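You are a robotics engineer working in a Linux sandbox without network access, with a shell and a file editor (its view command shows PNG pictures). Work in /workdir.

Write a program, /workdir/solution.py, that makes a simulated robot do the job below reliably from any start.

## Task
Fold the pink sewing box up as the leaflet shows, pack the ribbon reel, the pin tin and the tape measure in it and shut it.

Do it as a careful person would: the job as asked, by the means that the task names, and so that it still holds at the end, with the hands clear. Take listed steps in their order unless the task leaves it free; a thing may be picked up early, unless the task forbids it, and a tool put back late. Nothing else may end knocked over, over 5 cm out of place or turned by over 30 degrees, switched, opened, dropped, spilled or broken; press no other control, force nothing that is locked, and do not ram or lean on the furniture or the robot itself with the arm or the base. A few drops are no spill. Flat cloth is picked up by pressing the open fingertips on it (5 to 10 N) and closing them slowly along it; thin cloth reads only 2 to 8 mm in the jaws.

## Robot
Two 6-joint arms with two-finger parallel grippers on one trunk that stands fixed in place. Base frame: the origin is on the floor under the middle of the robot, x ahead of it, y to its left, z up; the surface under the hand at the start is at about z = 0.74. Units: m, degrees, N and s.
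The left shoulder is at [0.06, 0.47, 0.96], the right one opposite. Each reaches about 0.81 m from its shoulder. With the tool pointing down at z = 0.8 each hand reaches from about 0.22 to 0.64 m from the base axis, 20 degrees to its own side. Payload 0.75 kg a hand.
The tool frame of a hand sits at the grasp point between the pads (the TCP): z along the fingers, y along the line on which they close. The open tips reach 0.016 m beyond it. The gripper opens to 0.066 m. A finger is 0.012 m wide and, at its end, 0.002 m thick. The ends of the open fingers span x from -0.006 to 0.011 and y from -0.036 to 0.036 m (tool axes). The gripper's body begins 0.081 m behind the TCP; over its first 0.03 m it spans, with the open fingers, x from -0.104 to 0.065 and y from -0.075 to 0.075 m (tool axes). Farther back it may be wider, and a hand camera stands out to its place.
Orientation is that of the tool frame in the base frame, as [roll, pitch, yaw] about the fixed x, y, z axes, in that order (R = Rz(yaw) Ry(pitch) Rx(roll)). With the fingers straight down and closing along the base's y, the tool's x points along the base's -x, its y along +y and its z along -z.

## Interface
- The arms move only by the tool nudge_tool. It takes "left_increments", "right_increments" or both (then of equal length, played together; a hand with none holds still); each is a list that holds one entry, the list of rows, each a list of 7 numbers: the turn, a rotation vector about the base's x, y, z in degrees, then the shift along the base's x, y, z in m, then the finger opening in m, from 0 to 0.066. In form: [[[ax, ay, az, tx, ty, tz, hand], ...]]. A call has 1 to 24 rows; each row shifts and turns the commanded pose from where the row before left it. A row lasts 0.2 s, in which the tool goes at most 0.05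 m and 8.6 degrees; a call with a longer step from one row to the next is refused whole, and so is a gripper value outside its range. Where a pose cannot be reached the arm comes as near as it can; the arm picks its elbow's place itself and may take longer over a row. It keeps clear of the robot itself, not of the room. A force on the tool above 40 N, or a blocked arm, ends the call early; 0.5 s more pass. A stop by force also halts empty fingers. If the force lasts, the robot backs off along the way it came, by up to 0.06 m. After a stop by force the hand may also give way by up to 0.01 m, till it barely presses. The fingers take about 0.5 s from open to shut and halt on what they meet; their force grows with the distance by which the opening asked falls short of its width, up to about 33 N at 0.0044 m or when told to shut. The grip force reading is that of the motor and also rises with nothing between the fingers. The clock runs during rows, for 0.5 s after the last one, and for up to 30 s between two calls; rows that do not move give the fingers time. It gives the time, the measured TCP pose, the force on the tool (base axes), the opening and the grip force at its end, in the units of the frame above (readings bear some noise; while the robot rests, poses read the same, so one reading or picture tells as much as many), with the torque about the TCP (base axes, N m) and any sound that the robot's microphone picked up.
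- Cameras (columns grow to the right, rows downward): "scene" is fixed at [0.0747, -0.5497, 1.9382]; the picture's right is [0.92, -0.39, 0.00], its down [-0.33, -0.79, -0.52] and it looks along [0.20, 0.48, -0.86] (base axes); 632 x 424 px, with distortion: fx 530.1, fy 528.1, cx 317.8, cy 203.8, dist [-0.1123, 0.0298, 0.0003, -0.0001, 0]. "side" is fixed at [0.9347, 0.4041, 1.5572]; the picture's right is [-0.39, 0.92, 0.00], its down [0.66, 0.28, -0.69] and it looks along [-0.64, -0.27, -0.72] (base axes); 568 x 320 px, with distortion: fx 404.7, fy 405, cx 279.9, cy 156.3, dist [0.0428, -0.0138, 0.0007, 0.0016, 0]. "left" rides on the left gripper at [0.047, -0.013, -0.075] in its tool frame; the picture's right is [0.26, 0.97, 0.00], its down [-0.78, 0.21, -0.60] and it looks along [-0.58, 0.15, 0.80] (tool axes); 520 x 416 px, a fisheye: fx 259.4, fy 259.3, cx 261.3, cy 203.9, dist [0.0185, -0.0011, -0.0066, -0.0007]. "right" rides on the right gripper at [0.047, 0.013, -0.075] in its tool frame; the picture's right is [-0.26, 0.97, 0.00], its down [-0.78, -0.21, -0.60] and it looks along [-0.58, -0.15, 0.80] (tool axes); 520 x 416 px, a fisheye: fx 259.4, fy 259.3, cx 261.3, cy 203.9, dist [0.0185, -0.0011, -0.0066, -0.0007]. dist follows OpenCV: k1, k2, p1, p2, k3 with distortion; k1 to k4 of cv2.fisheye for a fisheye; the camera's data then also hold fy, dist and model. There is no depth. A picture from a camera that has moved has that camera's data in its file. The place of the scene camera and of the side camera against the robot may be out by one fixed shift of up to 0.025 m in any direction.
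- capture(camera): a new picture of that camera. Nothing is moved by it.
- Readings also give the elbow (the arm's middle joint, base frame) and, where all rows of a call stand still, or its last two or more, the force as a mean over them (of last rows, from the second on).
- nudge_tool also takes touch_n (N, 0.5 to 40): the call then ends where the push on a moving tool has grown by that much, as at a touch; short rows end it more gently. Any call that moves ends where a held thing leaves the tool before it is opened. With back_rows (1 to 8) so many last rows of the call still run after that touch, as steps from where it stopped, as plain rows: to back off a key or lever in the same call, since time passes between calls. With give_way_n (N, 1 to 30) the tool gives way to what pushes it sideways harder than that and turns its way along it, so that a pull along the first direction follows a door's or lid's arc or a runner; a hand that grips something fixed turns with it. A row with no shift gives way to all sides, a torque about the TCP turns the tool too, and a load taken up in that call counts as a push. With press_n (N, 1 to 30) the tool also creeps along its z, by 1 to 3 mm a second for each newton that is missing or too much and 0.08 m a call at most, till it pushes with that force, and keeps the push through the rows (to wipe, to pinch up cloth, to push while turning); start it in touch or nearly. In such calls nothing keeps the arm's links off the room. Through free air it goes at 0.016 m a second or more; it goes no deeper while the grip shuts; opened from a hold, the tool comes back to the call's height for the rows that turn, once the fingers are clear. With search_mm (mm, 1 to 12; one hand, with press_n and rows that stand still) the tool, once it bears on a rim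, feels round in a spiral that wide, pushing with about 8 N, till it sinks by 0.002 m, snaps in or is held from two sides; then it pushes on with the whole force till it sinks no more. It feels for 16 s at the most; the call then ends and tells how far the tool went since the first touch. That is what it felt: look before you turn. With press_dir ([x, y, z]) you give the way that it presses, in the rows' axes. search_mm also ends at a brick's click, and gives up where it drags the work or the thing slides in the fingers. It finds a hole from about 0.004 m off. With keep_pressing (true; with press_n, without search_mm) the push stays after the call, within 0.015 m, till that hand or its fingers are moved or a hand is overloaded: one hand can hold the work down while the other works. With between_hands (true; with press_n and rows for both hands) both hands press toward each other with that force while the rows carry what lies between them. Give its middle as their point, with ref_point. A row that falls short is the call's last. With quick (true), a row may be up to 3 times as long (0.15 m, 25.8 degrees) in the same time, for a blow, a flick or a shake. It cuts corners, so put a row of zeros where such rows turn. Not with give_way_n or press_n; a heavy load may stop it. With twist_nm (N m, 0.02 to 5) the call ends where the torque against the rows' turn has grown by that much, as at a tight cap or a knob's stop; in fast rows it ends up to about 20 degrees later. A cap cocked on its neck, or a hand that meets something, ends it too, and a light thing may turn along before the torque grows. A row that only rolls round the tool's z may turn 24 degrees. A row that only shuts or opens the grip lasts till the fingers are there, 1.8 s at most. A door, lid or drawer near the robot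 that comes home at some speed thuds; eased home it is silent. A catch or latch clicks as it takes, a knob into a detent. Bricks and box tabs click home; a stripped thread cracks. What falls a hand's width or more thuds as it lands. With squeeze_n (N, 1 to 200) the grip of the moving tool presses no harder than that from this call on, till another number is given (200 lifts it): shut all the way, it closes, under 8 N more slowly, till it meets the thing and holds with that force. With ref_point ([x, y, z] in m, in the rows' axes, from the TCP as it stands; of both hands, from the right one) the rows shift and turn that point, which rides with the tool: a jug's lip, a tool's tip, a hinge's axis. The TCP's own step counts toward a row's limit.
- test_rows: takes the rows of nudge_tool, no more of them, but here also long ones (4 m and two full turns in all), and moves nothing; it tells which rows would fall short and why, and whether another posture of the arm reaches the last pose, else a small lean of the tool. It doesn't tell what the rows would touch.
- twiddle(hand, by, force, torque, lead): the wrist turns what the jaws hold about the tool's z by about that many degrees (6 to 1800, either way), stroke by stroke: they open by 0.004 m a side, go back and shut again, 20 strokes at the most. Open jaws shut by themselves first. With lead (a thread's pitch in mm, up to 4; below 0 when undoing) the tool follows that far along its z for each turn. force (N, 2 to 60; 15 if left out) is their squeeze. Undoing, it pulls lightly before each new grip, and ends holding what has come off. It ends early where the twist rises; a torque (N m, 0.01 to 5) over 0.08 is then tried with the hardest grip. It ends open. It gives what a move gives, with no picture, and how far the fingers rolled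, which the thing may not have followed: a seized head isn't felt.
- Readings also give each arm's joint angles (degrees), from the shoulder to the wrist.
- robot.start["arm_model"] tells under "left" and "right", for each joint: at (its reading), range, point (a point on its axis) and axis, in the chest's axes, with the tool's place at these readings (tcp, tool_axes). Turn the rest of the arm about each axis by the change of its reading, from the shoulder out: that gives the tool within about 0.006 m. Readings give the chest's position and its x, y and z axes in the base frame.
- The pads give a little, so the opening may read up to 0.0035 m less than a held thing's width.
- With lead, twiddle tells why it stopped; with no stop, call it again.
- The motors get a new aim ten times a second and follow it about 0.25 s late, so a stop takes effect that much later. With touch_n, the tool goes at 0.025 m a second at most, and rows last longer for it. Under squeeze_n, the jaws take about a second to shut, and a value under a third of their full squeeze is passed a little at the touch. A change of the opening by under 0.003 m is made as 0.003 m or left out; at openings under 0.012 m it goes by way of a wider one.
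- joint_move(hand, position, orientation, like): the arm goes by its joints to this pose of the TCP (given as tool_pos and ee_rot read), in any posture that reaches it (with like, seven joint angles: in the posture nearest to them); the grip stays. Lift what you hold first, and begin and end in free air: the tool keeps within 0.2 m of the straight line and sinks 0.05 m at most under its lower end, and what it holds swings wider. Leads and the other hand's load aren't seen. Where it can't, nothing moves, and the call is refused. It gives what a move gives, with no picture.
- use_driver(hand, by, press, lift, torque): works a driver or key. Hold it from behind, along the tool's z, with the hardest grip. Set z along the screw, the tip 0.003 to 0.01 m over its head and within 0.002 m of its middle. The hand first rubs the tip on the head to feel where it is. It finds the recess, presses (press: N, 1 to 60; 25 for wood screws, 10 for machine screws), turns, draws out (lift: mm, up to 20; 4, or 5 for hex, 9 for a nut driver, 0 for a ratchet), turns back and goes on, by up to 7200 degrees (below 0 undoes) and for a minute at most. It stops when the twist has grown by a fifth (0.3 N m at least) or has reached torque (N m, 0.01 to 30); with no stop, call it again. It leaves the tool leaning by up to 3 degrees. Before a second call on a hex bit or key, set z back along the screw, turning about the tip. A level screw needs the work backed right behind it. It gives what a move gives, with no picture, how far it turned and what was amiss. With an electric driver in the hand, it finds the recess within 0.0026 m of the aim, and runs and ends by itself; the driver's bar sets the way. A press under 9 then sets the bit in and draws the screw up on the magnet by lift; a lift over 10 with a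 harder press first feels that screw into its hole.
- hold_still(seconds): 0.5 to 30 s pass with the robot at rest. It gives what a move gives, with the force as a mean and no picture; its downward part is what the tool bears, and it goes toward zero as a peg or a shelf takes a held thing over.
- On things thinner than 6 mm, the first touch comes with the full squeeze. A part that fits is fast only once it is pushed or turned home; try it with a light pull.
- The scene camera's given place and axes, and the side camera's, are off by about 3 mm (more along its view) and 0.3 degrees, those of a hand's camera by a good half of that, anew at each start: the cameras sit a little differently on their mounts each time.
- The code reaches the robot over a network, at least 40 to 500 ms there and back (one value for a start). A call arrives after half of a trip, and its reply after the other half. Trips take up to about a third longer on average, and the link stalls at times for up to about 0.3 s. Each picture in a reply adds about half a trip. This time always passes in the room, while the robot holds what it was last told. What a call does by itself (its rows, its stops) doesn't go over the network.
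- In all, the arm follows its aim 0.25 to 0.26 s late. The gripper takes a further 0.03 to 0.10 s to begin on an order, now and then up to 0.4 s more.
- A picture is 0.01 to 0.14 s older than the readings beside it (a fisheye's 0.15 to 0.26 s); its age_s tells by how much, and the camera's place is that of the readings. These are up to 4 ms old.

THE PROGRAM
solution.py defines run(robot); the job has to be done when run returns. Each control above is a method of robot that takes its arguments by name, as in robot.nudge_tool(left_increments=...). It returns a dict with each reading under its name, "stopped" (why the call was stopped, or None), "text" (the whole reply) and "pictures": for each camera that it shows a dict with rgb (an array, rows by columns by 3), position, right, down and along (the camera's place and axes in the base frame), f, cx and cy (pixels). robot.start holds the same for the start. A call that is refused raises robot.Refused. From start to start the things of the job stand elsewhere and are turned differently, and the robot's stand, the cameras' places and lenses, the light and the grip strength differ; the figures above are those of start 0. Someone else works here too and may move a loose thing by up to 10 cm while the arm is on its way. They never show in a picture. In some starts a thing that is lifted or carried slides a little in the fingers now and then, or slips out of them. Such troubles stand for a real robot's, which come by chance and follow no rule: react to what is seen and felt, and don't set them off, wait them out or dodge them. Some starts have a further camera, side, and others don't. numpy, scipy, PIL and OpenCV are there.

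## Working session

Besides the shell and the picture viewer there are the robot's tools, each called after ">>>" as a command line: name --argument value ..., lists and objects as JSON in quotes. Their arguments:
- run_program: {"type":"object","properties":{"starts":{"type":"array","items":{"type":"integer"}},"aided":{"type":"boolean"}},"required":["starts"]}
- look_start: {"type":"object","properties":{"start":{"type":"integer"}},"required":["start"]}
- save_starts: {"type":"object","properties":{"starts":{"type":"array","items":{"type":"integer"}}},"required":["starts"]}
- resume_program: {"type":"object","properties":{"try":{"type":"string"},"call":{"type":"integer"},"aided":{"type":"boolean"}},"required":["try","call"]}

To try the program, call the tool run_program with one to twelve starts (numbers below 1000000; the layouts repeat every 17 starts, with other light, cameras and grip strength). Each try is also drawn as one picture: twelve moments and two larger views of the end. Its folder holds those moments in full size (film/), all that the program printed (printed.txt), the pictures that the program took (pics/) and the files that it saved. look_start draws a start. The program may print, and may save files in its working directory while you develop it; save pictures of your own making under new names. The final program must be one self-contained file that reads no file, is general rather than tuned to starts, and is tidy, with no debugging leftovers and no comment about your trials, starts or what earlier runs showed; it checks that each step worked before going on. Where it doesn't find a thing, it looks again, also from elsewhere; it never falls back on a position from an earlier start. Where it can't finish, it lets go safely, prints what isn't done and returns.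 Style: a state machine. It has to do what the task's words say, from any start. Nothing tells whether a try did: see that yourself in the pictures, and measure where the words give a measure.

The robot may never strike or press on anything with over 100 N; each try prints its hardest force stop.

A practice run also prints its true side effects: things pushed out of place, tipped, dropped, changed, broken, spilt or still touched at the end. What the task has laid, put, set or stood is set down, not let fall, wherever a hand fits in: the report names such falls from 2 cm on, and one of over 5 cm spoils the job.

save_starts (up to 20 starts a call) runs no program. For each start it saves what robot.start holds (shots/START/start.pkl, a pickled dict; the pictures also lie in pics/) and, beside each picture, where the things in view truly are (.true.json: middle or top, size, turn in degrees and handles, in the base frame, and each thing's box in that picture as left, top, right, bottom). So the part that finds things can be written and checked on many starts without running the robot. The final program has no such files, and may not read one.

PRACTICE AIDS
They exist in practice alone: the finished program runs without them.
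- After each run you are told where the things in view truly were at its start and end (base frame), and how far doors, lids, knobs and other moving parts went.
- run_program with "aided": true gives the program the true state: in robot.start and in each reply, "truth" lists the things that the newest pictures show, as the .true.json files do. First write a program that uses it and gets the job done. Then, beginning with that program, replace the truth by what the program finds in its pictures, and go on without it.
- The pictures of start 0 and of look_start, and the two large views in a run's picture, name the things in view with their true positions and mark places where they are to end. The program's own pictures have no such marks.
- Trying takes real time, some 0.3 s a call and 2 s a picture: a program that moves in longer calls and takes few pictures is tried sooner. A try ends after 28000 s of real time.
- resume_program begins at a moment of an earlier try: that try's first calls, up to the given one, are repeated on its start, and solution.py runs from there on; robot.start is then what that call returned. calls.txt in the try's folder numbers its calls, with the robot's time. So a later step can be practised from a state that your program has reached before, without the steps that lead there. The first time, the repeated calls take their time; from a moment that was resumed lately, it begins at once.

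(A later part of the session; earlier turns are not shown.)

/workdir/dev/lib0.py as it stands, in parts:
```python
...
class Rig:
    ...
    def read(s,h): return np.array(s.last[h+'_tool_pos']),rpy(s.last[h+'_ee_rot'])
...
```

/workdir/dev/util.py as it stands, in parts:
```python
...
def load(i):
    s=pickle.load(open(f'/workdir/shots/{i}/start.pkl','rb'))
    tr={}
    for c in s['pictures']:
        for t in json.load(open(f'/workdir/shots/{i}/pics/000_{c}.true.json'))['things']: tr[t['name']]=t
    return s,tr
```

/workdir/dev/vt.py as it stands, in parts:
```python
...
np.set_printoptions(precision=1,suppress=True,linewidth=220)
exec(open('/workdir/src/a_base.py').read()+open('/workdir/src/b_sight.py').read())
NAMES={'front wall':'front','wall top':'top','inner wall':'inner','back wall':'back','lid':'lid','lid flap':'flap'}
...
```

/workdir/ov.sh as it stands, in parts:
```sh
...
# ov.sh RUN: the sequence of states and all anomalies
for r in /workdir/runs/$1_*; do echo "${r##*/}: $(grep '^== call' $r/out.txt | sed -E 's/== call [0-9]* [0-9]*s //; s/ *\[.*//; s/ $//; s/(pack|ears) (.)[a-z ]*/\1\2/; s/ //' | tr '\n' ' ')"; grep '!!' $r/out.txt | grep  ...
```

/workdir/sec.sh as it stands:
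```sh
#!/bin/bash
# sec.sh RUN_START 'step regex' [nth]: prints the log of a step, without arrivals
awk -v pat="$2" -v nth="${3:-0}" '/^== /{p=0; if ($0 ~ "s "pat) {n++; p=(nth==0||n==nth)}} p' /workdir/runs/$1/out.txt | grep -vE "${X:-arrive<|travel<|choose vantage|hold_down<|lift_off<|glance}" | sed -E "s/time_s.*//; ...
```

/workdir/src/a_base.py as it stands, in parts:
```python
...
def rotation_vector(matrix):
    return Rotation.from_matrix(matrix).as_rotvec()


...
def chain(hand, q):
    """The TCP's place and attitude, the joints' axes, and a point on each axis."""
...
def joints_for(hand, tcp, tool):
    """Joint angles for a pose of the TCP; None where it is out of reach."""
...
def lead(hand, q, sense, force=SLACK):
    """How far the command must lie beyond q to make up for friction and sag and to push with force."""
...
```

```bash
cd /workdir && for f in $(grep -l "!! STOP" runs/04[6-9]_*/out.txt runs/05*/out.txt); do echo "#### $f"; grep -B1 -A4 "!! STOP" $f | sed -E "s/time_s.*//; s/\|\|.*//" | cut -c1-170 | head -14; done 2>/dev/null | head -150
```

```text
#### runs/049_start35/out.txt
  460 900s pack:1632 |R [82 -294 45] e[-1 0 0] F[-3 -1 -7] w44.0 
   !! STOP 461 
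  461 901s pack:1639 |R [82 -293 47] e[0 0 0] F[1 1 -1] w0.0 
   !! FAULT pack pin tin stopped in row 1 (right hand): the held thing left the tool; the commanded pose is now the measured one [1639, 851, 1904, 242]
== call 461 901s recover 
  462 903s ease<let_go<recover:1749 |L [45 295 263] e[4 0 -4] F[8 -4 3] w66.0 
#### runs/049_start49/out.txt
  345 598s wrap:1441 |L [3 66 7] e[0 0 1] F[4 -6 16] w30.3 |R [0 -83 30] e[-5 0 -5] F[-4 -4 6] w32.4 
   !! STOP 346 
  347 602s wrap:1441 |L [4 66 8] e[1 -1 2] F[-6 13 26] w29.7 |R [1 -83 10] e[-4 0 -2] F[-8 -7 -8] w31.2 
  347 602s wrap:1441 |L [4 66 8] e[1 -1 2] F[-6 13 26] w29.7 |R [1 -83 10] e[-4 0 -2] F[-8 -7 -8] w31.2 
  348 604s clench<wrap:1444 |L [4 66 8] e[1 0 1] F[-2 10 24] w29.7 |R [4 -89 8] e[-2 1 -2] F[-1 -1 -10] w17.7 
  349 606s clench<wrap:1444 |L [4 66 8] e[1 0 1] F[-3 10 24] w29.7 |R [5 -93 7] e[0 -2 -4] F[13 11 -9] w9.9 
--
  351 610s clench<wrap:1444 |L [5 66 8] e[2 0 1] F[-2 10 25] w29.7 |R [7 -84 13] e[1 -1 1] F[4 3 3] w30.6 
   !! STOP 352 
  352 611s clench<wrap:1444 |L [4 66 8] e[1 0 1] F[-2 4 3] w30.0 |R [9 -93 12] e[0 0 0] F[-6 -6 0] w8.4 
   !! FAULT wrap stopped in row 4 (left hand): the force on the tool passed its limit at 40 N (the readings are from after the stop); the commanded pose is now the measur
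== call 352 611s recover 
  353 612s ease<let_go<recover:1749 |L [6 64 8] e[1 -2 0] F[-5 14 15] w29.7 
#### runs/049_start50/out.txt
  431 697s wrap:1441 |L [4 67 7] e[0 0 1] F[8 -9 16] w29.9 |R [3 -83 34] e[-3 1 -1] F[-2 -2 10] w32.5 
   !! STOP 432 
  433 700s wrap:1441 |L [6 68 8] e[1 2 1] F[-1 4 16] w29.6 |R [10 -81 21] e[5 2 9] F[-12 -11 -2] w30.8 
  433 700s wrap:1441 |L [6 68 8] e[1 2 1] F[-1 4 16] w29.6 |R [10 -81 21] e[5 2 9] F[-12 -11 -2] w30.8 
  434 702s clench<wrap:1444 |L [6 69 7] e[1 2 1] F[0 5 16] w29.6 |R [12 -81 21] e[6 2 9] F[6 5 0] w30.4 
  435 703s clench<wrap:1444 |L [6 69 7] e[1 2 1] F[-1 5 18] w29.6 |R [12 -81 21] e[6 2 9] F[4 3 -1] w30.4 
   !! STOP 436 
  437 706s clench<wrap:1444 |L [6 68 7] e[1 2 1] F[2 0 14] w29.9 |R [10 -82 22] e[-1 0 2] F[-10 -10 0] w30.3 
  437 706s clench<wrap:1444 |L [6 68 7] e[1 2 1] F[2 0 14] w29.9 |R [10 -82 22] e[-1 0 2] F[-10 -10 0] w30.3 
  438 708s clench<wrap:1444 |L [6 68 7] e[1 2 1] F[2 -3 17] w29.9 |R [12 -86 23] e[6 4 1] F[16 13 -6] w19.6 
  439 710s clench<wrap:1444 |L [5 68 7] e[1 2 1] F[2 -2 14] w29.9 |R [10 -87 24] e[4 5 2] F[16 13 -6] w18.7 
#### runs/050_start53/out.txt
  393 644s wrap:1441 |L [2 65 7] e[0 -2 1] F[-3 5 17] w30.0 |R [3 -83 59] e[-3 1 -5] F[-4 -6 -7] w57.0 
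   !! STOP 394 
  395 652s wrap:1441 |L [5 64 7] e[3 -2 1] F[-8 14 22] w29.8 |R [5 -84 35] e[-1 0 0] F[-1 -6 -6] w33.1 
  395 652s wrap:1441 |L [5 64 7] e[3 -2 1] F[-8 14 22] w29.8 |R [5 -84 35] e[-1 0 0] F[-1 -6 -6] w33.1 
  396 654s wrap:1441 |L [5 64 6] e[3 -2 1] F[-7 14 20] w29.6 |R [11 -84 21] e[5 -1 9] F[-7 -11 14] w31.2 
  397 656s clench<wrap:1444 |L [5 64 6] e[3 -2 1] F[-6 13 23] w29.6 |R [11 -85 19] e[5 -2 7] F[0 -5 9] w31.0 
   !! STOP 398 
  399 659s clench<wrap:1444 |L [5 63 7] e[3 -3 1] F[-4 10 19] w29.8 |R [5 -87 12] e[-3 -2 -2] F[-8 -7 4] w30.2 
  399 659s clench<wrap:1444 |L [5 63 7] e[3 -3 1] F[-4 10 19] w29.8 |R [5 -87 12] e[-3 -2 -2] F[-8 -7 4] w30.2 
  400 662s clench<wrap:1444 |L [6 64 7] e[4 -3 1] F[-4 9 20] w29.8 |R [7 -90 13] e[1 0 0] F[12 10 -8] w22.0 
  401 664s clench<wrap:1444 |L [6 63 7] e[4 -3 1] F[-3 9 21] w29.8 |R [8 -94 13] e[2 -3 1] F[10 6 -7] w14.4 
--
  403 669s clench<wrap:1444 |L [6 63 7] e[4 -3 1] F[-4 9 23] w29.6 |R [6 -87 13] e[1 -4 1] F[0 0 3] w30.2 
   !! STOP 404 
#### runs/050_start61/out.txt
  362 618s wrap:1441 |L [3 66 7] e[1 -1 1] F[-2 1 14] w30.0 |R [4 -82 42] e[-2 2 5] F[-11 -10 16] w33.9 
   !! STOP 363 
  364 621s wrap:1441 |L [7 65 9] e[4 -2 2] F[-11 18 24] w29.6 |R [3 -81 15] e[-2 2 0] F[0 -3 -4] w32.0 
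  364 621s wrap:1441 |L [7 65 9] e[4 -2 2] F[-11 18 24] w29.6 |R [3 -81 15] e[-2 2 0] F[0 -3 -4] w32.0 
  365 624s clench<wrap:1444 |L [7 64 8] e[5 -2 2] F[-7 15 23] w29.6 |R [6 -85 12] e[0 5 -2] F[12 9 -9] w24.2 
  366 626s clench<wrap:1444 |L [7 64 8] e[5 -2 1] F[-6 12 22] w29.6 |R [6 -90 8] e[1 1 -6] F[14 8 -11] w12.9 
#### runs/050_start63/out.txt
  367 680s wrap:1441 |L [4 65 6] e[1 -2 1] F[1 0 16] w30.0 |R [2 -82 32] e[-4 2 -3] F[3 2 7] w32.4 
   !! STOP 368 
  369 684s wrap:1441 |L [4 65 7] e[1 -2 1] F[-4 9 15] w30.0 |R [6 -82 14] e[0 1 2] F[-14 -13 7] w29.7 
  369 684s wrap:1441 |L [4 65 7] e[1 -2 1] F[-4 9 15] w30.0 |R [6 -82 14] e[0 1 2] F[-14 -13 7] w29.7 
  370 686s clench<wrap:1444 |L [5 66 7] e[2 -1 1] F[-3 6 14] w29.7 |R [10 -91 16] e[4 -1 2] F[14 11 -8] w8.4 
  371 688s press_tabs<wrap:1445 |L [5 66 7] e[2 -1 1] F[-3 7 15] w29.7 |R [11 -88 37] e[6 3 10] F[-2 -3 -6] w18.4 
#### runs/050_start65/out.txt
  386 733s wrap:1441 |L [4 68 4] e[1 1 1] F[-1 1 20] w30.0 |R [1 -83 32] e[-5 1 -5] F[-2 0 7] w32.2 
   !! STOP 387 
  388 737s wrap:1441 |L [7 65 7] e[4 -1 3] F[-7 14 25] w28.9 |R [11 -83 21] e[5 0 8] F[-14 -15 -3] w31.4 
  388 737s wrap:1441 |L [7 65 7] e[4 -1 3] F[-7 14 25] w28.9 |R [11 -83 21] e[5 0 8] F[-14 -15 -3] w31.4 
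   !! STOP 389 
  390 741s clench<wrap:1444 |L [7 65 5] e[4 -1 1] F[-3 11 20] w29.2 |R [16 -84 30] e[5 0 9] F[-2 -4 1] w31.4 
  390 741s clench<wrap:1444 |L [7 65 5] e[4 -1 1] F[-3 11 20] w29.2 |R [16 -84 30] e[5 0 9] F[-2 -4 1] w31.4 
  391 742s clench<wrap:1444 |L [7 65 5] e[4 -1 1] F[-3 8 19] w29.2 |R [12 -84 18] e[1 0 -2] F[-5 -4 6] w31.4 
  392 744s clench<wrap:1444 |L [7 65 5] e[4 -1 1] F[-4 10 19] w29.2 |R [12 -84 18] e[1 0 -2] F[9 5 -3] w31.4 
#### runs/054_start55/out.txt
  369 637s wrap:1462 |L [2 65 5] e[1 -2 1] F[1 0 18] w30.6 |R [-18 -83 34] e[-3 0 -4] F[-5 -8 7] w31.9 
   !! STOP 370 
   !! STOP 371 
  371 640s wrap:1462 |L [6 61 6] e[0 0 0] F[1 1 3] w30.2 |R [-11 -86 13] e[0 0 0] F[3 1 0] w31.0 
  371 640s wrap:1462 |L [6 61 6] e[0 0 0] F[1 1 3] w30.2 |R [-11 -86 13] e[0 0 0] F[3 1 0] w31.0 
   !! FAULT wrap stopped in row 3 (left hand): the force on the tool passed its limit at 40 N (the readings are from after the stop); the commanded pose is now the measur
== call 371 640s recover 
   !! STOP 372 
  372 642s ease<let_go<recover:1768 |L [8 58 6] e[0 0 0] F[1 1 4] w30.2 
   !! FAULT recover stopped in row 3 (left hand): the force on the tool passed its limit at 40 N (the readings are from after the stop); the commanded pose is now the mea
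== call 372 642s recover 
   !! STOP 373 
  373 643s ease<let_go<recover:1768 |L [14 51 7] e[0 0 0] F[-2 2 4] w30.2 
   !! FAULT recover stopped in row 3 (left hand): the force on the tool passed its limit at 40 N (the readings are from after the stop); the commanded pose is now the mea
#### runs/054_start68/out.txt
  362 562s wrap:1462 |L [4 67 8] e[1 -1 1] F[-1 3 16] w30.2 |R [-1 -81 34] e[-6 3 -6] F[-2 -1 8] w32.7 
   !! STOP 363 
  364 566s wrap:1462 |L [8 66 9] e[5 -2 2] F[-6 12 21] w30.0 |R [6 -81 18] e[1 2 1] F[-8 -11 -5] w30.8 
  364 566s wrap:1462 |L [8 66 9] e[5 -2 2] F[-6 12 21] w30.0 |R [6 -81 18] e[1 2 1] F[-8 -11 -5] w30.8 
  365 568s clench<wrap:1465 |L [8 66 9] e[6 -2 2] F[-4 10 20] w29.7 |R [8 -91 17] e[3 -1 -1] F[6 5 -10] w8.6 
  366 570s press_tabs<wrap:1466 |L [8 66 8] e[5 -2 1] F[-5 8 20] w30.0 |R [10 -87 37] e[4 5 5] F[1 -2 -6] w19.7 
#### runs/054_start83/out.txt
  384 724s wrap:1462 |L [3 64 5] e[0 -2 1] F[-2 5 16] w30.0 |R [3 -83 32] e[-3 1 -2] F[1 2 8] w32.1 
   !! STOP 385 
  386 728s wrap:1462 |L [5 62 7] e[2 -4 2] F[-6 12 23] w29.7 |R [4 -84 11] e[-1 -1 -1] F[-9 -9 -7] w30.5 
  386 728s wrap:1462 |L [5 62 7] e[2 -4 2] F[-6 12 23] w29.7 |R [4 -84 11] e[-1 -1 -1] F[-9 -9 -7] w30.5 
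  387 731s clench<wrap:1465 |L [6 63 6] e[3 -3 1] F[-4 10 20] w29.7 |R [9 -94 7] e[3 -3 -4] F[7 5 -10] w8.4 
  388 733s press_tabs<wrap:1466 |L [6 63 5] e[4 -3 1] F[-3 9 21] w29.7 |R [11 -91 33] e[5 3 6] F[0 -1 -6] w20.5 
```

```bash
cd /workdir && cat > dev/bias.py <<'E'
import sys,pickle,glob,numpy as np
from scipy.spatial.transform import Rotation as R
np.set_printoptions(precision=1,suppress=True,linewidth=200)
for r in sys.argv[1:]:
    st=pickle.load(open(f'runs/{r}/states.pkl','rb'))
    names={int(l.split()[2]):' '.join(l.split()[4:6]) for l in open(f'runs/{r}/out.txt') if l.startswith('== call')}
    print(r)
    for n,s in st.items():
        print(' %4d %-14s'%(n,names.get(n,'')[:14]),*[ '%s %s %s'%(h[0],a['bias'][0]*1e3,np.degrees(R.from_matrix(a['bias'][1]).as_rotvec())) for h,a in s['arms'].items()])
E
python3 dev/bias.py 054_start55 054_start83
```

```text
054_start55
    0 calibrate      l [0. 0. 0.] [0. 0. 0.] r [0. 0. 0.] [0. 0. 0.]
   21 survey         l [0. 0. 0.] [0. 0. 0.] r [0. 0. 0.] [0. 0. 0.]
   25 slide [375.    l [0. 0. 0.] [0. 0. 0.] r [0. 0. 0.] [0. 0. 0.]
   39 crease -1      l [  2.4  -0.1 -11.6] [-1.4  0.6  0.2] r [0. 0. 0.] [0. 0. 0.]
   60 slide [343.5   l [  0.7   0.6 -13.6] [-1.3  0.8 -0.1] r [-1.9 -0.2 -6. ] [ 0.   1.2 -0. ]
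   74 crease 1       l [ -1.4   0.4 -14. ] [-1.1  0.9 -0.2] r [-1.9 -0.2 -6. ] [ 0.   1.2 -0. ]
   97 side 1         l [  1.7  -2.2 -13.2] [-1.2  0.4 -0.2] r [ 2.5 -0.8 -7.5] [0.5 0.7 0.2]
  127 slide [375.    l [  1.   -2.7 -12.9] [-1.3  0.6  0.2] r [ 0.1  1.9 -2.3] [ 0.2  0.5 -0.1]
  141 side -1        l [  0.   -0.4 -14.9] [-1.2  1.  -0.1] r [ 0.1  1.9 -2.3] [ 0.2  0.5 -0.1]
  168 slide [360.    l [  1.1  -4.  -14. ] [-1.1  0.7 -0.2] r [ 1.7 -1.2 -4.5] [ 0.2  0.8 -0. ]
  182 slide [360.    l [  0.4   0.8 -14.3] [-1.3  0.9 -0.1] r [ 1.7 -1.2 -4.5] [ 0.2  0.8 -0. ]
  195 ears back      l [ -1.7  -1.2 -13. ] [-1.3  0.8 -0.2] r [ 1.7 -1.2 -4.5] [ 0.2  0.8 -0. ]
  225 ears front     l [  0.1  -3.  -24.1] [-1.6  0.6  0. ] r [-1.6 -0.5 -6. ] [-0.3  1.   0.2]
  251 ears front     l [ -2.8  -0.2 -24.5] [-1.4  0.8 -0.2] r [ -4.2   2.7 -18.9] [-0.1  0.9 -0.1]
  272 square 1       l [ -3.   -0.2 -24.8] [-1.2  0.7 -0. ] r [ -1.4   0.1 -21.5] [ 0.1  0.7 -0.1]
  283 kink           l [ -3.9   0.2 -26.4] [-1.1  0.9 -0.4] r [ -1.4   0.1 -21.5] [ 0.1  0.7 -0.1]
  303 front          l [ -2.3  -2.3 -24.5] [-1.2  0.3 -0.1] r [ -0.7  -0.8 -21.1] [0.1 1.2 0.1]
  325 knee           l [ -3.   -0.1 -27. ] [-1.2  1.  -0.1] r [  0.9   0.1 -19.1] [ 0.1  0.8 -0. ]
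  342 slide [368.5   l [ -0.7   0.3 -25.8] [-1.2  0.6 -0.1] r [  0.9   0.1 -19.1] [ 0.1  0.8 -0. ]
  356 wrap           l [ -2.3  -0.8 -25.3] [-1.4  0.6 -0.3] r [  0.9   0.1 -19.1] [ 0.1  0.8 -0. ]
  371 recover        l [ -2.9  -1.7 -25.5] [-1.3  0.8  0. ] r [  1.8  -0.2 -21.1] [0.1 0.8 0. ]
  372 recover        l [ -2.9  -1.7 -25.5] [-1.3  0.8  0. ] r [  1.8  -0.2 -21.1] [0.1 0.8 0. ]
  373 recover        l [ -2.9  -1.7 -25.5] [-1.3  0.8  0. ] r [  1.8  -0.2 -21.1] [0.1 0.8 0. ]
  383 slide [368.5   l [-3.3  4.3 -9.4] [0.2 1.3 0. ] r [ -5.2  -2.8 -12.7] [ 0.6  0.9 -0.1]
  397 wrap           l [-3.5  3.5 -8.9] [0.2 1.1 0.2] r [ -5.2  -2.8 -12.7] [ 0.6  0.9 -0.1]
  431 back           l [-1.7  2.7 -8. ] [0.  0.9 0.2] r [ -8.7  -2.  -12.9] [ 1.   1.  -0.6]
  445 wing 1         l [ -2.1   3.2 -10. ] [0.2 1.3 0.2] r [ -8.7  -2.  -12.9] [ 1.   1.  -0.6]
  464 wing -1        l [ -3.1   4.  -10.4] [ 0.   1.1 -0.2] r [ -8.7  -2.  -12.9] [ 1.   1.  -0.6]
  483 flap           l [-3.1  3.8 -9. ] [0.3 1.4 0.3] r [ -8.7  -2.  -12.9] [ 1.   1.  -0.6]
  497 pack ribbon    l [-1.   6.7 -7.9] [0.1 0.9 0.1] r [ -8.7  -2.  -12.9] [ 1.   1.  -0.6]
  519 pack pin       l [-1.   6.7 -7.9] [0.1 0.9 0.1] r [ -8.4  -2.  -11.7] [ 1.   0.9 -0.3]
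  538 pack tape      l [-1.   6.7 -7.9] [0.1 0.9 0.1] r [ -7.8  -2.7 -13.9] [ 0.8  0.8 -0.3]
  558 shut           l [-1.   6.7 -7.9] [0.1 0.9 0.1] r [ -9.   -2.  -15.1] [ 0.9  1.  -0.6]
054_start83
    0 calibrate      l [0. 0. 0.] [0. 0. 0.] r [0. 0. 0.] [0. 0. 0.]
   21 survey         l [0. 0. 0.] [0. 0. 0.] r [0. 0. 0.] [0. 0. 0.]
   29 slide [401.9   l [0. 0. 0.] [0. 0. 0.] r [0. 0. 0.] [0. 0. 0.]
   43 slide [401.9   l [  1.7  -1.  -10.9] [-1.3  0.5  0.1] r [0. 0. 0.] [0. 0. 0.]
   56 crease -1      l [ -0.5  -0.7 -12. ] [-1.2  0.9  0.1] r [0. 0. 0.] [0. 0. 0.]
   78 slide [375.    l [ -0.8  -1.2 -12.8] [-1.1  0.9  0.1] r [-1.1 -0.4 -5.7] [0.5 0.7 0. ]
   92 crease 1       l [ -0.6  -0.5 -12.7] [-1.1  0.8 -0.1] r [-1.1 -0.4 -5.7] [0.5 0.7 0. ]
  115 side 1         l [  0.1   0.8 -10.5] [-1.2  0.5  0. ] r [-0.  -1.2 -5.8] [0.3 0.7 0.1]
  142 slide [401.9   l [ -1.9  -0.7 -10.8] [-1.   0.6  0.1] r [ 0.2 -1.8 -5.5] [0.4 1.  0.2]
  155 side -1        l [ -0.8  -0.2 -11.7] [-1.   0.6 -0.1] r [ 0.2 -1.8 -5.5] [0.4 1.  0.2]
  182 slide [385.    l [ -0.1  -0.7 -11.6] [-1.   0.7 -0.1] r [-1.6  0.3 -4.4] [0.2 0.6 0. ]
  196 ears back      l [ -0.5   0.4 -13.5] [-1.1  1.   0. ] r [-1.6  0.3 -4.4] [0.2 0.6 0. ]
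  224 ears back      l [  1.6  -2.2 -12.1] [-1.   0.9 -0.1] r [ 0.8  0.1 -3.7] [0.2 0.6 0.2]
  245 ears front     l [ -0.9  -1.  -13.4] [-1.   0.7 -0.2] r [-0.6  0.7 -2.9] [ 0.4  0.6 -0.1]
  270 square 1       l [  2.3   0.2 -10.4] [-1.   0.4  0.1] r [ 0.3 -0.9 -4.8] [0.5 0.8 0. ]
  282 kink           l [  2.    0.1 -10.2] [-1.   0.7  0.3] r [ 0.3 -0.9 -4.8] [0.5 0.8 0. ]
  304 front          l [  1.   -0.7 -10.4] [-1.2  0.8  0.1] r [ 2.1 -0.6 -3.5] [0.3 0.6 0.2]
  325 knee           l [  0.4  -0.7 -11.1] [-1.1  0.7 -0.1] r [ 1.1 -1.5 -3.9] [0.2 0.6 0.1]
  342 slide [400.    l [  1.1  -1.  -10.5] [-1.   0.8  0.3] r [ 1.1 -1.5 -3.9] [0.2 0.6 0.1]
  356 slide [400.    l [  0.7  -1.8 -10.8] [-1.   0.5  0.1] r [ 1.1 -1.5 -3.9] [0.2 0.6 0.1]
  370 wrap           l [ -0.9  -0.2 -11.8] [-1.3  0.8  0.1] r [ 1.1 -1.5 -3.9] [0.2 0.6 0.1]
  402 back           l [ -0.7  -1.3 -12.2] [-1.2  0.7 -0.1] r [ -4.   -4.  -14.1] [ 1.1  1.5 -0.2]
  416 wing 1         l [-3.5  4.7 -9.6] [-0.3  1.3  0.1] r [ -4.   -4.  -14.1] [ 1.1  1.5 -0.2]
  429 wing -1        l [ -4.2   4.5 -10.5] [-0.4  1.5 -0.2] r [ -4.   -4.  -14.1] [ 1.1  1.5 -0.2]
  442 flap           l [-2.   3.1 -7.9] [-0.4  1.2 -0.2] r [ -4.   -4.  -14.1] [ 1.1  1.5 -0.2]
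  453 pack ribbon    l [-2.4  3.1 -7.7] [-0.3  1.3  0.4] r [ -4.   -4.  -14.1] [ 1.1  1.5 -0.2]
  475 pack pin       l [-2.4  3.1 -7.7] [-0.3  1.3  0.4] r [ -3.   -5.7 -12.8] [1.  1.3 0. ]
  495 pack tape      l [-2.4  3.1 -7.7] [-0.3  1.3  0.4] r [ -3.7  -4.4 -13.5] [ 1.1  1.2 -0.2]
  511 shut           l [-2.4  3.1 -7.7] [-0.3  1.3  0.4] r [ -3.3  -4.2 -13.7] [ 1.   1.1 -0.2]
```

```bash
cd /workdir && cat > dev/bias2.py <<'E'
import sys,pickle,glob,re,numpy as np
sys.path.insert(0,'/workdir')
exec(open('src/a_base.py').read())
np.set_printoptions(precision=1,suppress=True,linewidth=200)
for f in sorted(glob.glob('runs/04[3-9]_*/out.txt')+glob.glob('runs/05*/out.txt')):
    t=open(f).read()
    if '!! STOP' not in t: continue
    st=pickle.load(open(f.replace('out.txt','states.pkl'),'rb'))
    n=int(re.findall(r'!! STOP (\d+)',t)[-1])
    after=[k for k in st if k>n+8]; before=[k for k in st if k<n]
    if len(after)<2 or not before: continue
    m=re.search(r'STOP %d .*left_tool_pos: (\[.*?\]) \| left_ee_rot: (\[.*?\])'%n,t)
    q=joints_for('left',np.array(eval(m[1])),Rotation.from_euler('xyz',eval(m[2]),degrees=True).as_matrix())
    a=chain('left',q); b=chain('left',q+lead('left',q,np.zeros(6)))
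    s=lambda b:'%s %s'%(b[0]*1e3,np.degrees(rotation_vector(b[1])))
    print(f[5:17],n,'L before',s(st[before[-1]]['arms']['left']['bias']),'after',s(st[after[1]]['arms']['left']['bias']),'model',s((a[0]-b[0],b[1].T@a[1])))
    q=st[after[0]]['arms']['right']['q']
    a=chain('right',q); b=chain('right',q+lead('right',q,np.zeros(6)))
    print(' '*16,'R before',s(st[before[-1]]['arms']['right']['bias']),'after',s(st[after[0]]['arms']['right']['bias']),'model',s((a[0]-b[0],b[1].T@a[1])))
E
python3 dev/bias2.py; X=zzz W=150 ./sec.sh 054_start55 'ears' 1 | head -40
```

```text
044_start36/ 326 L before [ 1.3 -3.8 -8.7] [-1.1  0.7  0.1] after [ -2.7   5.3 -10.1] [-0.4  1.   0.2] model [ -4.3   4.9 -12.2] [-0.5  1.6  0.1]
                 R before [-2.5 -1.8 -7.8] [ 0.5  1.2 -0. ] after [-0.2 -0.4 -5. ] [ 0.2  0.5 -0.2] model [ -4.1  -5.5 -17.1] [ 1.2  1.5 -0.3]
044_start37/ 377 L before [ -0.7  -1.3 -11.5] [-1.3  0.8  0.2] after [-3.5  4.5 -8.8] [-0.5  1.3  0.2] model [ -4.2   4.9 -12.4] [-0.4  1.6  0.1]
                 R before [ 1.   0.4 -6.2] [ 1.1  0.7 -0.1] after [ -5.   -5.2 -15.5] [ 1.1  1.4 -0.2] model [ -4.1  -5.5 -16.6] [ 1.2  1.5 -0.3]
044_start43/ 320 L before [ -0.1  -1.2 -12.6] [-1.1  0.6 -0.3] after [-3.8  4.2 -9.6] [0.3 1.3 0.2] model [ -4.2   4.9 -11.7] [-0.3  1.6  0.1]
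                 R before [ 0.3  0.5 -2.9] [ 0.2  0.9 -0. ] after [ -1.6  -4.8 -13.7] [ 1.2  1.4 -0.4] model [ -4.   -5.7 -16.9] [ 1.2  1.5 -0.4]
044_start48/ 384 L before [-0.6 -1.3 -5.8] [-0.9  0.5  0.3] after [-4.8  3.3 -8.8] [-0.5  1.5  0.2] model [ -4.4   4.9 -12. ] [-0.4  1.6  0.1]
                 R before [-0.2  1.2 -5.7] [ 0.7  0.7 -0.1] after [ -3.7  -5.2 -18.5] [1.1 1.5 0. ] model [ -4.4  -5.8 -18.3] [ 1.2  1.6 -0.2]
044_start49/ 336 L before [  1.8  -0.6 -12.8] [-1.3  0.7  0.1] after [-2.7  3.5 -8. ] [-0.2  1.1  0.1] model [ -3.8   5.1 -11.9] [-0.9  1.3  0.3]
                 R before [-2.3 -0.7 -5. ] [0.3 1.  0. ] after [-1.5 -0.  -4.4] [0.4 0.8 0.1] model [ -4.2  -5.5 -17.9] [ 1.2  1.5 -0.2]
049_start35/ 461 L before [ 2.7  1.7 -9.8] [-1.   0.8  0.2] after [ 0.2  1.  -5.5] [ 0.4  0.7 -0. ] model [-0.6  0.3 -7. ] [ 0.9  0.8 -0.2]
                 R before [ -0.1  -0.2 -10.3] [ 0.8  1.1 -0.4] after [ -3.8  -2.5 -14.1] [ 1.5  0.1 -0.6] model [-1.4 -0.8 -8.2] [-0.9  1.   0.1]
049_start49/ 352 L before [ -2.5   0.  -13.1] [-1.4  0.7  0.4] after [-3.2  3.7 -8.9] [-0.2  1.1  0.1] model [ -4.3   5.  -12.3] [-0.5  1.6  0.1]
                 R before [-0.8 -0.  -6. ] [ 0.3  0.7 -0.2] after [ -3.7  -4.7 -13.3] [ 0.9  1.3 -0.8] model [-1.3 -0.8 -8.4] [-0.8  1.   0.1]
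049_start50/ 436 L before [-1.3  2.2 -7.1] [-0.9  1.  -0.1] after [-2.5  5.6 -8.6] [-0.2  0.8  0.2] model [ -4.6   4.7 -13. ] [-0.4  1.6  0.1]
                 R before [  1.9   0.8 -10.2] [ 1.   0.8 -0.1] after [ -4.1  -4.7 -15.3] [ 1.3  1.2 -0.1] model [ -4.5  -5.5 -19.3] [ 1.4  1.5 -0.1]
050_start53/ 425 L before [-2.9  4.3 -7.6] [-0.5  1.   0.3] after [-4.7  1.9 -9.9] [-0.5  1.3  0.2] model [ -4.4   4.7 -11.7] [-0.5  1.5  0.1]
                 R before [ -0.9  -5.8 -13. ] [ 1.1  1.  -0.3] after [ -3.3  -5.2 -14.7] [ 1.1  1.2 -0.1] model [ -4.1  -5.7 -17.9] [ 1.2  1.5 -0.3]
050_start61/ 363 L before [  2.7   0.2 -10.9] [-0.8  0.5 -0.1] after [-3.4  3.6 -8.5] [-0.4  1.2  0.6] model [ -4.2   5.1 -12.6] [-0.4  1.6  0.1]
                 R before [-4.   5.8 -5.2] [0.9 0.8 0.1] after [ -2.1  -4.1 -13.9] [ 0.8  1.2 -0.3] model [ -4.2  -5.6 -18. ] [ 1.   1.7 -0.4]
050_start63/ 368 L before [-1.1 -0.5 -6.6] [-1.1  0.7  0.6] after [-2.2  3.9 -9. ] [-0.5  1.  -0.2] model [ -4.    5.  -12.1] [-0.3  1.6  0.1]
                 R before [ 0.  -0.6 -6.6] [0.8 0.9 0.1] after [ -4.3  -4.9 -16.5] [ 1.4  1.7 -0.1] model [ -4.4  -5.7 -18.1] [ 1.3  1.6 -0.2]
050_start65/ 389 L before [ 1.1 -1.3 -8.1] [-1.   0.6 -0.1] after [-3.6  4.1 -8.9] [-0.3  1.3  0. ] model [ -4.4   4.9 -12. ] [-0.4  1.6  0.2]
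                 R before [ 1.5  0.5 -6.6] [0.8 0.8 0.2] after [ -3.2  -5.6 -16.1] [ 1.2  1.3 -0. ] model [ -4.3  -5.6 -18.3] [ 1.2  1.6 -0.2]
054_start55/ 373 L before [ -2.9  -1.7 -25.5] [-1.3  0.8  0. ] after [-3.5  3.5 -8.9] [0.2 1.1 0.2] model [ -4.2   5.1 -12.6] [0.2 1.7 0.1]
                 R before [  1.8  -0.2 -21.1] [0.1 0.8 0. ] after [ -5.2  -2.8 -12.7] [ 0.6  0.9 -0.1] model [-1.3 -0.8 -8.1] [-0.9  0.9  0.1]
054_start68/ 363 L before [ 0.7 -1.  -8.8] [-0.8  1.2  0.2] after [-2.8  5.  -9.3] [-0.4  1.   0.1] model [ -4.1   4.8 -11.4] [-0.3  1.5  0.1]
                 R before [ 1.  -1.7 -7.6] [0.9 0.7 0.2] after [ -4.6  -4.1 -15.9] [ 0.9  1.2 -0.4] model [ -3.9  -5.9 -17.3] [ 1.3  1.4 -0.4]
054_start83/ 385 L before [ -0.9  -0.2 -11.8] [-1.3  0.8  0.1] after [-3.5  4.7 -9.6] [-0.3  1.3  0.1] model [ -4.4   4.9 -12.4] [-0.5  1.6  0.1]
                 R before [ 1.1 -1.5 -3.9] [0.2 0.6 0.1] after [ -4.   -4.  -14.1] [ 1.1  1.5 -0.2] model [ -4.2  -5.6 -18. ] [ 1.3  1.5 -0.2]
== call 195 310s ears back ear 
  196 314s travel<park<ears:1328 |L [51 296 273] e[2 -1 3] F[10 -2 4] w65.9 ||
   choose ears:1333 left [0 12 20 -90] 24 leaflet 
   choose ears:1333 left [0 4 160 -90] 9 stand 
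   choose hold_down<ears:1338 right [0 -60 36 -91] 13 hand 
  197 318s arrive<hold_down<ears:1338 |R [5 -55 23] e[5 0 3] F[0 -1 4] w40.1 ||
  198 319s arrive<hold_down<ears:1338 |R [-1 -56 19] e[-1 -1 -1] F[-2 -4 3] w40.1 ||
  199 320s arrive<hold_down<ears:1338 |R [-1 -56 19] e[-1 -1 -2] F[-8 -9 4] w40.1 ||
  200 322s hold_down<ears:1338 |R [1 -53 11] e[1 2 5] F[-11 -14 12] w39.9 || box+[1 2 0]
  201 323s hold_down<ears:1338 |R [1 -53 11] e[1 2 1] F[9 11 17] w39.9 ||
  glance v81 [2.3 2.4 0.2] vs truth [2.7 0.7 0.4]
  206 332s arrive<ears:1341 |L [102 106 24] e[1 0 -1] F[3 -2 3] w59.9 |R [-1 -56 11] e[1 2 1] F[8 8 18] w39.9 ||
  207 333s arrive<ears:1341 |L [101 105 27] e[1 -1 2] F[9 -4 -6] w59.9 |R [-1 -56 11] e[1 2 1] F[8 8 18] w39.9 ||
  208 334s arrive<ears:1341 |L [95 109 23] e[-5 3 -2] F[4 -2 2] w59.9 |R [-1 -56 11] e[1 2 1] F[9 8 18] w39.9 ||
  209 338s ears:1342 |L [31 59 40] e[-4 4 -1] F[-8 9 2] w59.9 |R [-1 -56 11] e[1 2 1] F[7 8 19] w39.9 || b+:154
  211 346s ears:1345 |L [32 113 100] e[-4 1 0] F[-2 1 -7] w59.9 |R [-1 -56 11] e[1 2 1] F[8 7 19] w39.9 || s+:83 b+:91
  213 356s arrive<ears:1341 |L [-103 111 34] e[-4 3 12] F[2 -2 5] w59.9 |R [-1 -56 11] e[1 2 1] F[8 7 19] w39.9 ||
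  214 357s arrive<ears:1341 |L [-99 108 21] e[0 1 -1] F[-5 6 4] w59.9 |R [-1 -56 11] e[1 2 1] F[8 6 19] w39.9 ||
  215 358s arrive<ears:1341 |L [-98 107 23] e[1 -1 1] F[0 3 -8] w59.9 |R [-1 -56 11] e[1 2 1] F[8 7 19] w39.9 ||
  216 361s ears:1342 |L [-32 52 36] e[2 -3 0] F[-4 9 4] w59.9 |R [-1 -56 11] e[1 2 1] F[8 7 19] w39.9 || s-:91 b-:150
  218 370s ears:1345 |L [-35 112 100] e[2 -2 0] F[0 2 -7] w59.9 |R [-2 -56 11] e[1 2 1] F[7 6 19] w39.9 || s-:85 b-:89
  219 373s lift_off<ears:1347 |R [-6 -55 98] e[-4 2 -2] F[-1 -1 -6] w40.1 ||
  220 375s travel<look<ears:1348 |R [-19 -402 216] e[-1 2 -4] F[12 6 0] w65.7 ||
   choose vantage<look<ears:1348 left [0 126 0] 62 reach 
  221 379s travel<look<ears:1348 |L [-48 -14 276] e[0 -4 2] F[-6 12 -6] w65.9 ||
  LOOK 9 v84 share 0.91  (358 134 5.2) d(1 0 0.2) s+:82/83 f+:-13/-11 b+:89/91 s-:84/85 f-:-2/-13 b-:89/89
```

```bash
cd /workdir && ls dev; cat mockall.sh; grep -E "LOOK|== call" runs/054_start71/out.txt | sed -n '12,24p' | cut -c1-200; grep -h "choose ears.* right" runs/05[04]_*/out.txt runs/049_*/out.txt | grep -v hold_down | awk '{print $8,$9}' | sort -n | uniq -c | head -30
```

```text
an10.py
an11.py
an12.py
an13.py
an2.py
an3.py
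an4.py
an5.py
an6.py
an7.py
an8.py
an9.py
avg.npz
bias.py
bias2.py
cal.py
ctl.py
devrig.py
e1.py
e10.py
e11.py
e12.py
e13.py
e14.py
e15.py
e16.py
e17.py
e18.py
e19.py
e2.py
e20.py
e3.py
e4.py
e5.py
e6.py
e7.py
e8.py
e9.py
eartest.py
flap.py
fmap.py
fstat.py
harness.py
kin.py
kinlib.py
lib0.py
mock.py
mock2.py
mock_extra.py
model.py
only.py
only1.py
poses.pkl
remeasure.py
sc.py
steps.py
steps2.py
tp.py
util.py
vis0.py
vt.py
wb.py
wb2.py
#!/bin/bash
# mockall.sh [seed] [layouts]
S=${1:-0}; shift; LS=${@:-$(seq 0 16)}
export OMP_NUM_THREADS=1 OPENBLAS_NUM_THREADS=1
echo $LS | tr ' ' '\n' | xargs -P2 -I{} sh -c "python3 /workdir/dev/mock2.py {} $S >/dev/null"
for L in $LS; do echo "#$L $(grep -E '== call.*(slide|drag|clear)' /tmp/mock/${L}_$S/out.txt | sed "s/.*s \(.\).*\[/\1[/; s/\. */ /g" | tr '\n' ' ') $(grep '== end' /tmp/mock/${L}_$S/out.txt | cut -c8-)"; grep -E "!!" /tmp/mock/${L}_$S/out.txt | grep -v "FAULT.*XXX" | sed "s/:[0-9]*//; s/cpu.*//" | awk '!s[$0]++' | cut -c6-${W:-150} | head -${N:-6}; done
  LOOK 4 v49 share 0.91 found 763 cpu 0.6 (421 124 8.1) d(-1 3 0.1) s+:85/86 f+:-12/-11 b+:-12/-11 s-:6/8 w-:11?1
== call 130 193s slide [461.7 125.   10. ]
  LOOK 5 v56 share 0.95 found 817 cpu 0.2 (462 124 11.4) d(-1 2 0.4) s+:85/86 f+:-12/-11 b+:-13/-11 s-:6/8 w-:7?1
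== call 143 209s side -1 
  LOOK 6 v63 share 0.88 found 857 cpu 0.6 (467 125 12.1) d(1 2 0.1) s+:86/86 f+:-12/-11 b+:-12/-11 s-:86/87 f-:-6/-11 b-:-8/-11 w-:5?1
== call 172 260s slide [385. 135.   3.]
  LOOK 7 v70 share 0.84 found 793 cpu 0.2 (393 130 5.1) d(-0 1 0.1) s+:86/86 f+:-12/-11 b+:-13/-11 s-:86/86 f-:-8/-11 b-:-8/-11 w-:9?1
== call 186 277s ears back ear 
  LOOK 8 v77 share 0.87 found 875 cpu 1.0 (394 131 5.2) d(1 2 0.2) s+:81/81 f+:-12/-11 b+:90/90 s-:81/82 f-:-10/-11 b-:90/90 w-:12?1
== call 214 334s ears front ear 
== call 214 334s recover 
  LOOK 9 v81 share 0.88 found 885 cpu 0.2 (394 131 5.2) d(1 2 0.2) s+:80/81 f+:-12/-11 b+:91/90 s-:81/82 f-:-11/-11 b-:90/90 w-:14?1
== call 224 346s ears front ear 
      2 -1 reach
      3 -0 reach
      1 0 shoulder
      1 1 reach
      1 2 reach
      4 2 shoulder
      1 2 straight
      1 3 leaflet
      2 3 reach
      2 4 reach
      1 5 shoulder
      1 6 leaflet
      2 6 reach
      1 7 shoulder
      1 8 shoulder
      1 9 reach
      3 10 reach
      1 10 stand
      1 11 reach
      2 11 stand
      5 12 reach
      2 12 stand
      2 13 reach
      3 13 stand
      2 14 reach
      5 14 stand
      5 15 stand
      1 16 stand
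      1 17 reach
      2 17 stand
```

```bash
cd /workdir && cat dev/fmap.py | head -60; sed -n 1,80p dev/mock2.py | cut -c1-200
```

```text
import sys
X=float(sys.argv[1]); ONLY=sys.argv[2:] ; sys.argv=['x','15']
src=open('/workdir/dev/mock2.py').read().replace("run(Robot())","").replace("/tmp/mock/{L}_{seed}","/tmp/mock/map{X}")
exec(src)
leaf=cKDTree([[9,9,9]]); TRAY=Box((9,9,0))
S=dict.fromkeys(both('side'),85); BE=dict.fromkeys(both('back ear'),88); FE=dict.fromkeys(both('front ear'),80); W={**S,**BE,**FE,**dict.fromkeys(FRONT,90)}; U={**W,'back':39,'lid':8}; WG=dict.fromkeys(both('wing'),86)
STEPS=[('cr-',('crease',-1),{}),('cr+',('crease',1),{}),('s+',('side',1),{}),('s-',('side',-1),{('side',1):85}),('be',('ears','back ear'),S),('fe',('ears','front ear'),{**S,**BE}),('sq+',('square',1),{**S,**BE,**FE}),('fr',('front',),{**S,**BE,**FE}),('kn',('knee',),{**S,**BE,**FE,'front':46,'top':7}),('wr',('wrap',),{**S,**BE,**FE,'front':28,'top':50}),('ba',('back',),W),('w+',('wing',1),U),('w-',('wing',-1),U),('fl',('flap',),{**U,**WG}),('pk',('pack','ribbon reel'),{**U,**WG,'flap':70}),('sh',('shut',),{**U,**WG,'flap':70})]
if ONLY: STEPS=[s for s in STEPS if s[0] in ONLY]
print('x',X,'         ',''.join('%-8s'%s[0] for s in STEPS))
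for y in (0.04,0.08,0.12,0.16):
  for yaw in (-20,-10,0,10,20,30):
    row=''
    for nm,state,ang in STEPS:
        _D.out=[]; job=Job(_Counted(Robot())); job.box=Box((X,y,yaw),ang); job.home=job.box.place; job.notions={'ribbon reel':np.array([0.45,-0.35,0])}; job.tray=np.array([[0.45,-0.35,0.749]]); job.park(*HANDS)
        try: getattr(job,state[0])(*state[1:])
        except Fault as e: row+='%-8s'%'X'; continue
        m=[re.search(r'\] (-?\d+) (\w+) cpu',l) for l in _D.out if 'choose' in l and 'vantage' not in l]; m=min((int(x[1]),x[2]) for x in m)
        row+='%-8s'%((('.' if m[0]>=8 else '%d%s'%(m[0],m[1][:3]))+'!'*any('WARN' in l for l in _D.out)))
    print('y %.2f yaw %3d '%(y,yaw),row,flush=True)
"""Dry run with perfect tracking and stubbed vision: mock2.py LAYOUT [seed]"""
import sys,os,numpy as np,subprocess
os.environ['OMP_NUM_THREADS']='1'
sys.path.insert(0,'/workdir/dev')
from util import load
from scipy.spatial.transform import Rotation as Rot
from scipy.spatial import cKDTree
L=int(sys.argv[1]); seed=int(sys.argv[2]) if len(sys.argv)>2 else 0; rng=np.random.default_rng(seed*100+L); noise=float(seed>0)
d=f'/tmp/mock/{L}_{seed}'; os.makedirs(d,exist_ok=True); os.chdir(d)
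subprocess.run(['python3','/workdir/build.py','faults=1',f'out={d}/s.py'])
exec(compile(open('s.py').read(),'s.py','exec'))
_D.mock=True
st,tr=load(L)
LEAF={0:(605,130,12),4:(576,45,10),5:(635,55,8),9:(585,95,-18),2:(610,130,2),13:(600,200,-12)}
x,y,a=LEAF.get(L,(max(659,tr['pink sewing box']['centre'][0]*1e3+225),130,0)); s_,h_=np.mgrid[-210:211:10,0:341:10].reshape(2,-1)
leaf=cKDTree((np.c_[h_*sin(15),s_,h_*cos(15)]@about(UP,a).T+[x,y,740])*MM)
t=tr['notions tray']; TRAY=Box((*t['centre'][:2],t['yaw']))
def stack():
    f,o=sys._getframe(),{}
    while f: o[f.f_code.co_name]=f; f=f.f_back
    return o
plan0=Arm.plan; QUEUE={}
def plan(s,*a,**k):
    p=plan0(s,*a,**k); QUEUE[s.hand]=[e[1][0] for e in p]; return p
Arm.plan=plan
class Robot:
    class Refused(Exception): pass
    def __init__(s):
        s.start=dict(st,truth=list(tr.values())); s.cur={k:v for k,v in st.items() if k!='pictures'}; s.q={h:read_joints(st,h) for h in HANDS}; s.cmd={h:chain(h,s.q[h])[:2] for h in HANDS}
    def rep(s):
        for h in HANDS:
            p,R=chain(h,s.q[h])[:2]; s.cur[h+'_tool_pos']=list(p); s.cur[h+'_ee_rot']=list(Rot.from_matrix(R).as_euler('xyz',degrees=True)); s.cur[h+'_joint angles']=list(np.insert(np.degrees(s.q[h]),
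        return dict(s.cur,stopped=None,text='click' if 'press_tabs' in stack() or 'tabs' in stack() else '')
    def nudge_tool(s,left_increments=None,right_increments=None,**kw):
        n=len((left_increments or right_increments)[0]); assert 1<=n<=24; warn={}; S=stack(); job=_D.job
        def low(k,v,lim):
            if v<lim: warn[k]=min(warn.get(k,99),round(v*1e3))
        free=any(k in S for k in ('arrive','travel')) and job.box is not None
        if free: c=job.box.cloud(); boxtree=cKDTree(c[c[:,2]>TABLE+0.006].reshape(-1,3))
        for k in range(n):
            for h,r in zip(HANDS,(left_increments,right_increments)):
                if r is None: continue
                x=r[0][k]; assert len(r[0])==n and np.linalg.norm(x[:3])<=8.6 and np.linalg.norm(x[3:6])<=0.05 and 0<=x[6]<=0.066,x
                p,R=s.cmd[h]; s.cmd[h]=(p+x[3:6],rotation(np.radians(x[:3]))@R); q=joints_for(h,*s.cmd[h])
                if QUEUE[h]: s.q[h]=QUEUE[h].pop(0)
                least=0.002
                if h=='right' and any(k in S for k in ('clench','press_tabs','steady','tabs')): least=0.0085
                if h=='right' and 'pack' in S and x[6]<0.04: least=S['pack'].f_locals['width']-0.002
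                s.cur[h+'_opening']=max(x[6],least)
                if q is None: warn['UNREACH '+h]=1; continue
                dq=np.degrees(q)
                if abs(dq[4])<8 or dq[1]>67 or dq[4]>126 or abs(dq[3])>175 or abs(dq[5])>175 or dq[2]<12 or dq[2]>170: warn['LIMIT '+h]=dq.round()
            C={h:hand_cloud(dict(zip('pR',job.arms[h].pose(s.q[h])),gap=s.cur[h+'_opening'])) for h in HANDS}
            low('hands',cKDTree(C['left']).query(C['right'],distance_upper_bound=0.05)[0].min(),0.012)
            for h,r in zip(HANDS,(left_increments,right_increments)):
                if r is None: continue
                c=C[h]; low('table '+h,c[:len(BODY),2].min()-TABLE,0.004); low('stand '+h,np.maximum(c[:,0]-0.175,c[:,2]-0.833).min(),0.0)
                low('leaflet '+h,leaf.query(c,distance_upper_bound=0.05)[0].min(),0.015)
                if 'pack' not in S and 'drag' not in S:
                    l=np.abs(TRAY.local(c)); low('tray '+h,np.max(l-[65,130,9],axis=1).min()*MM,0.002)
                    for nm in NOTIONS:
                        if nm in job.places: low('notion '+h,np.maximum(np.linalg.norm(c[:,:2]-job.places[nm][:2],axis=1)-0.03,c[:,2]-0.763).min(),0.001)
                if free: low('box '+h,boxtree.query(c,distance_upper_bound=0.05)[0].min(),0.004)
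        if warn: _P('   !! WARN',_D.where,warn)
        s.cur['time_s']=round(s.cur['time_s']+0.2*n+0.9,1); return s.rep()
    def hold_still(s,seconds): s.cur['time_s']+=seconds+0.3; return s.rep()
class V: number=0
Cameras.view=lambda s,name:V()
def find_box(views,box,*a): b=tr['pink sewing box']; return 1,Box((*b['centre'][:2],b['yaw']))
OFF={h:noise*rng.normal(size=6)*np.radians([0.3,0.6,0.6,1.5,1.5,2.5]) for h in HANDS}
def sight(s,hand,blank): s.rig.arms[hand].offset=OFF[hand]; return blank
Cameras.sight=sight; Cameras.agree=lambda s:True; Cameras.settle_fixed=lambda s,b:None
class F: share=1; found=500; support={n:1 for n in PANELS}
def measure(s,views,expect,*a,**k):
    f=F(); f.box=s.box.folded({n:a+noise*rng.normal()*1.5 for n,a in expect.items()}); f.box=f.box.moved(f.box.place+noise*rng.normal(size=3)*[0.002,0.002,0.7])
    l=np.abs(TRAY.local(f.box.cloud())); c=np.max(l-[65,130,10],axis=1).min()
    if c<3: _P('   !! WARN box on tray',round(c))
    c=leaf.query(f.box.cloud())[0].min()
    if c<0.01: _P('   !! WARN box at leaflet',round(c*1e3))
    return f
```

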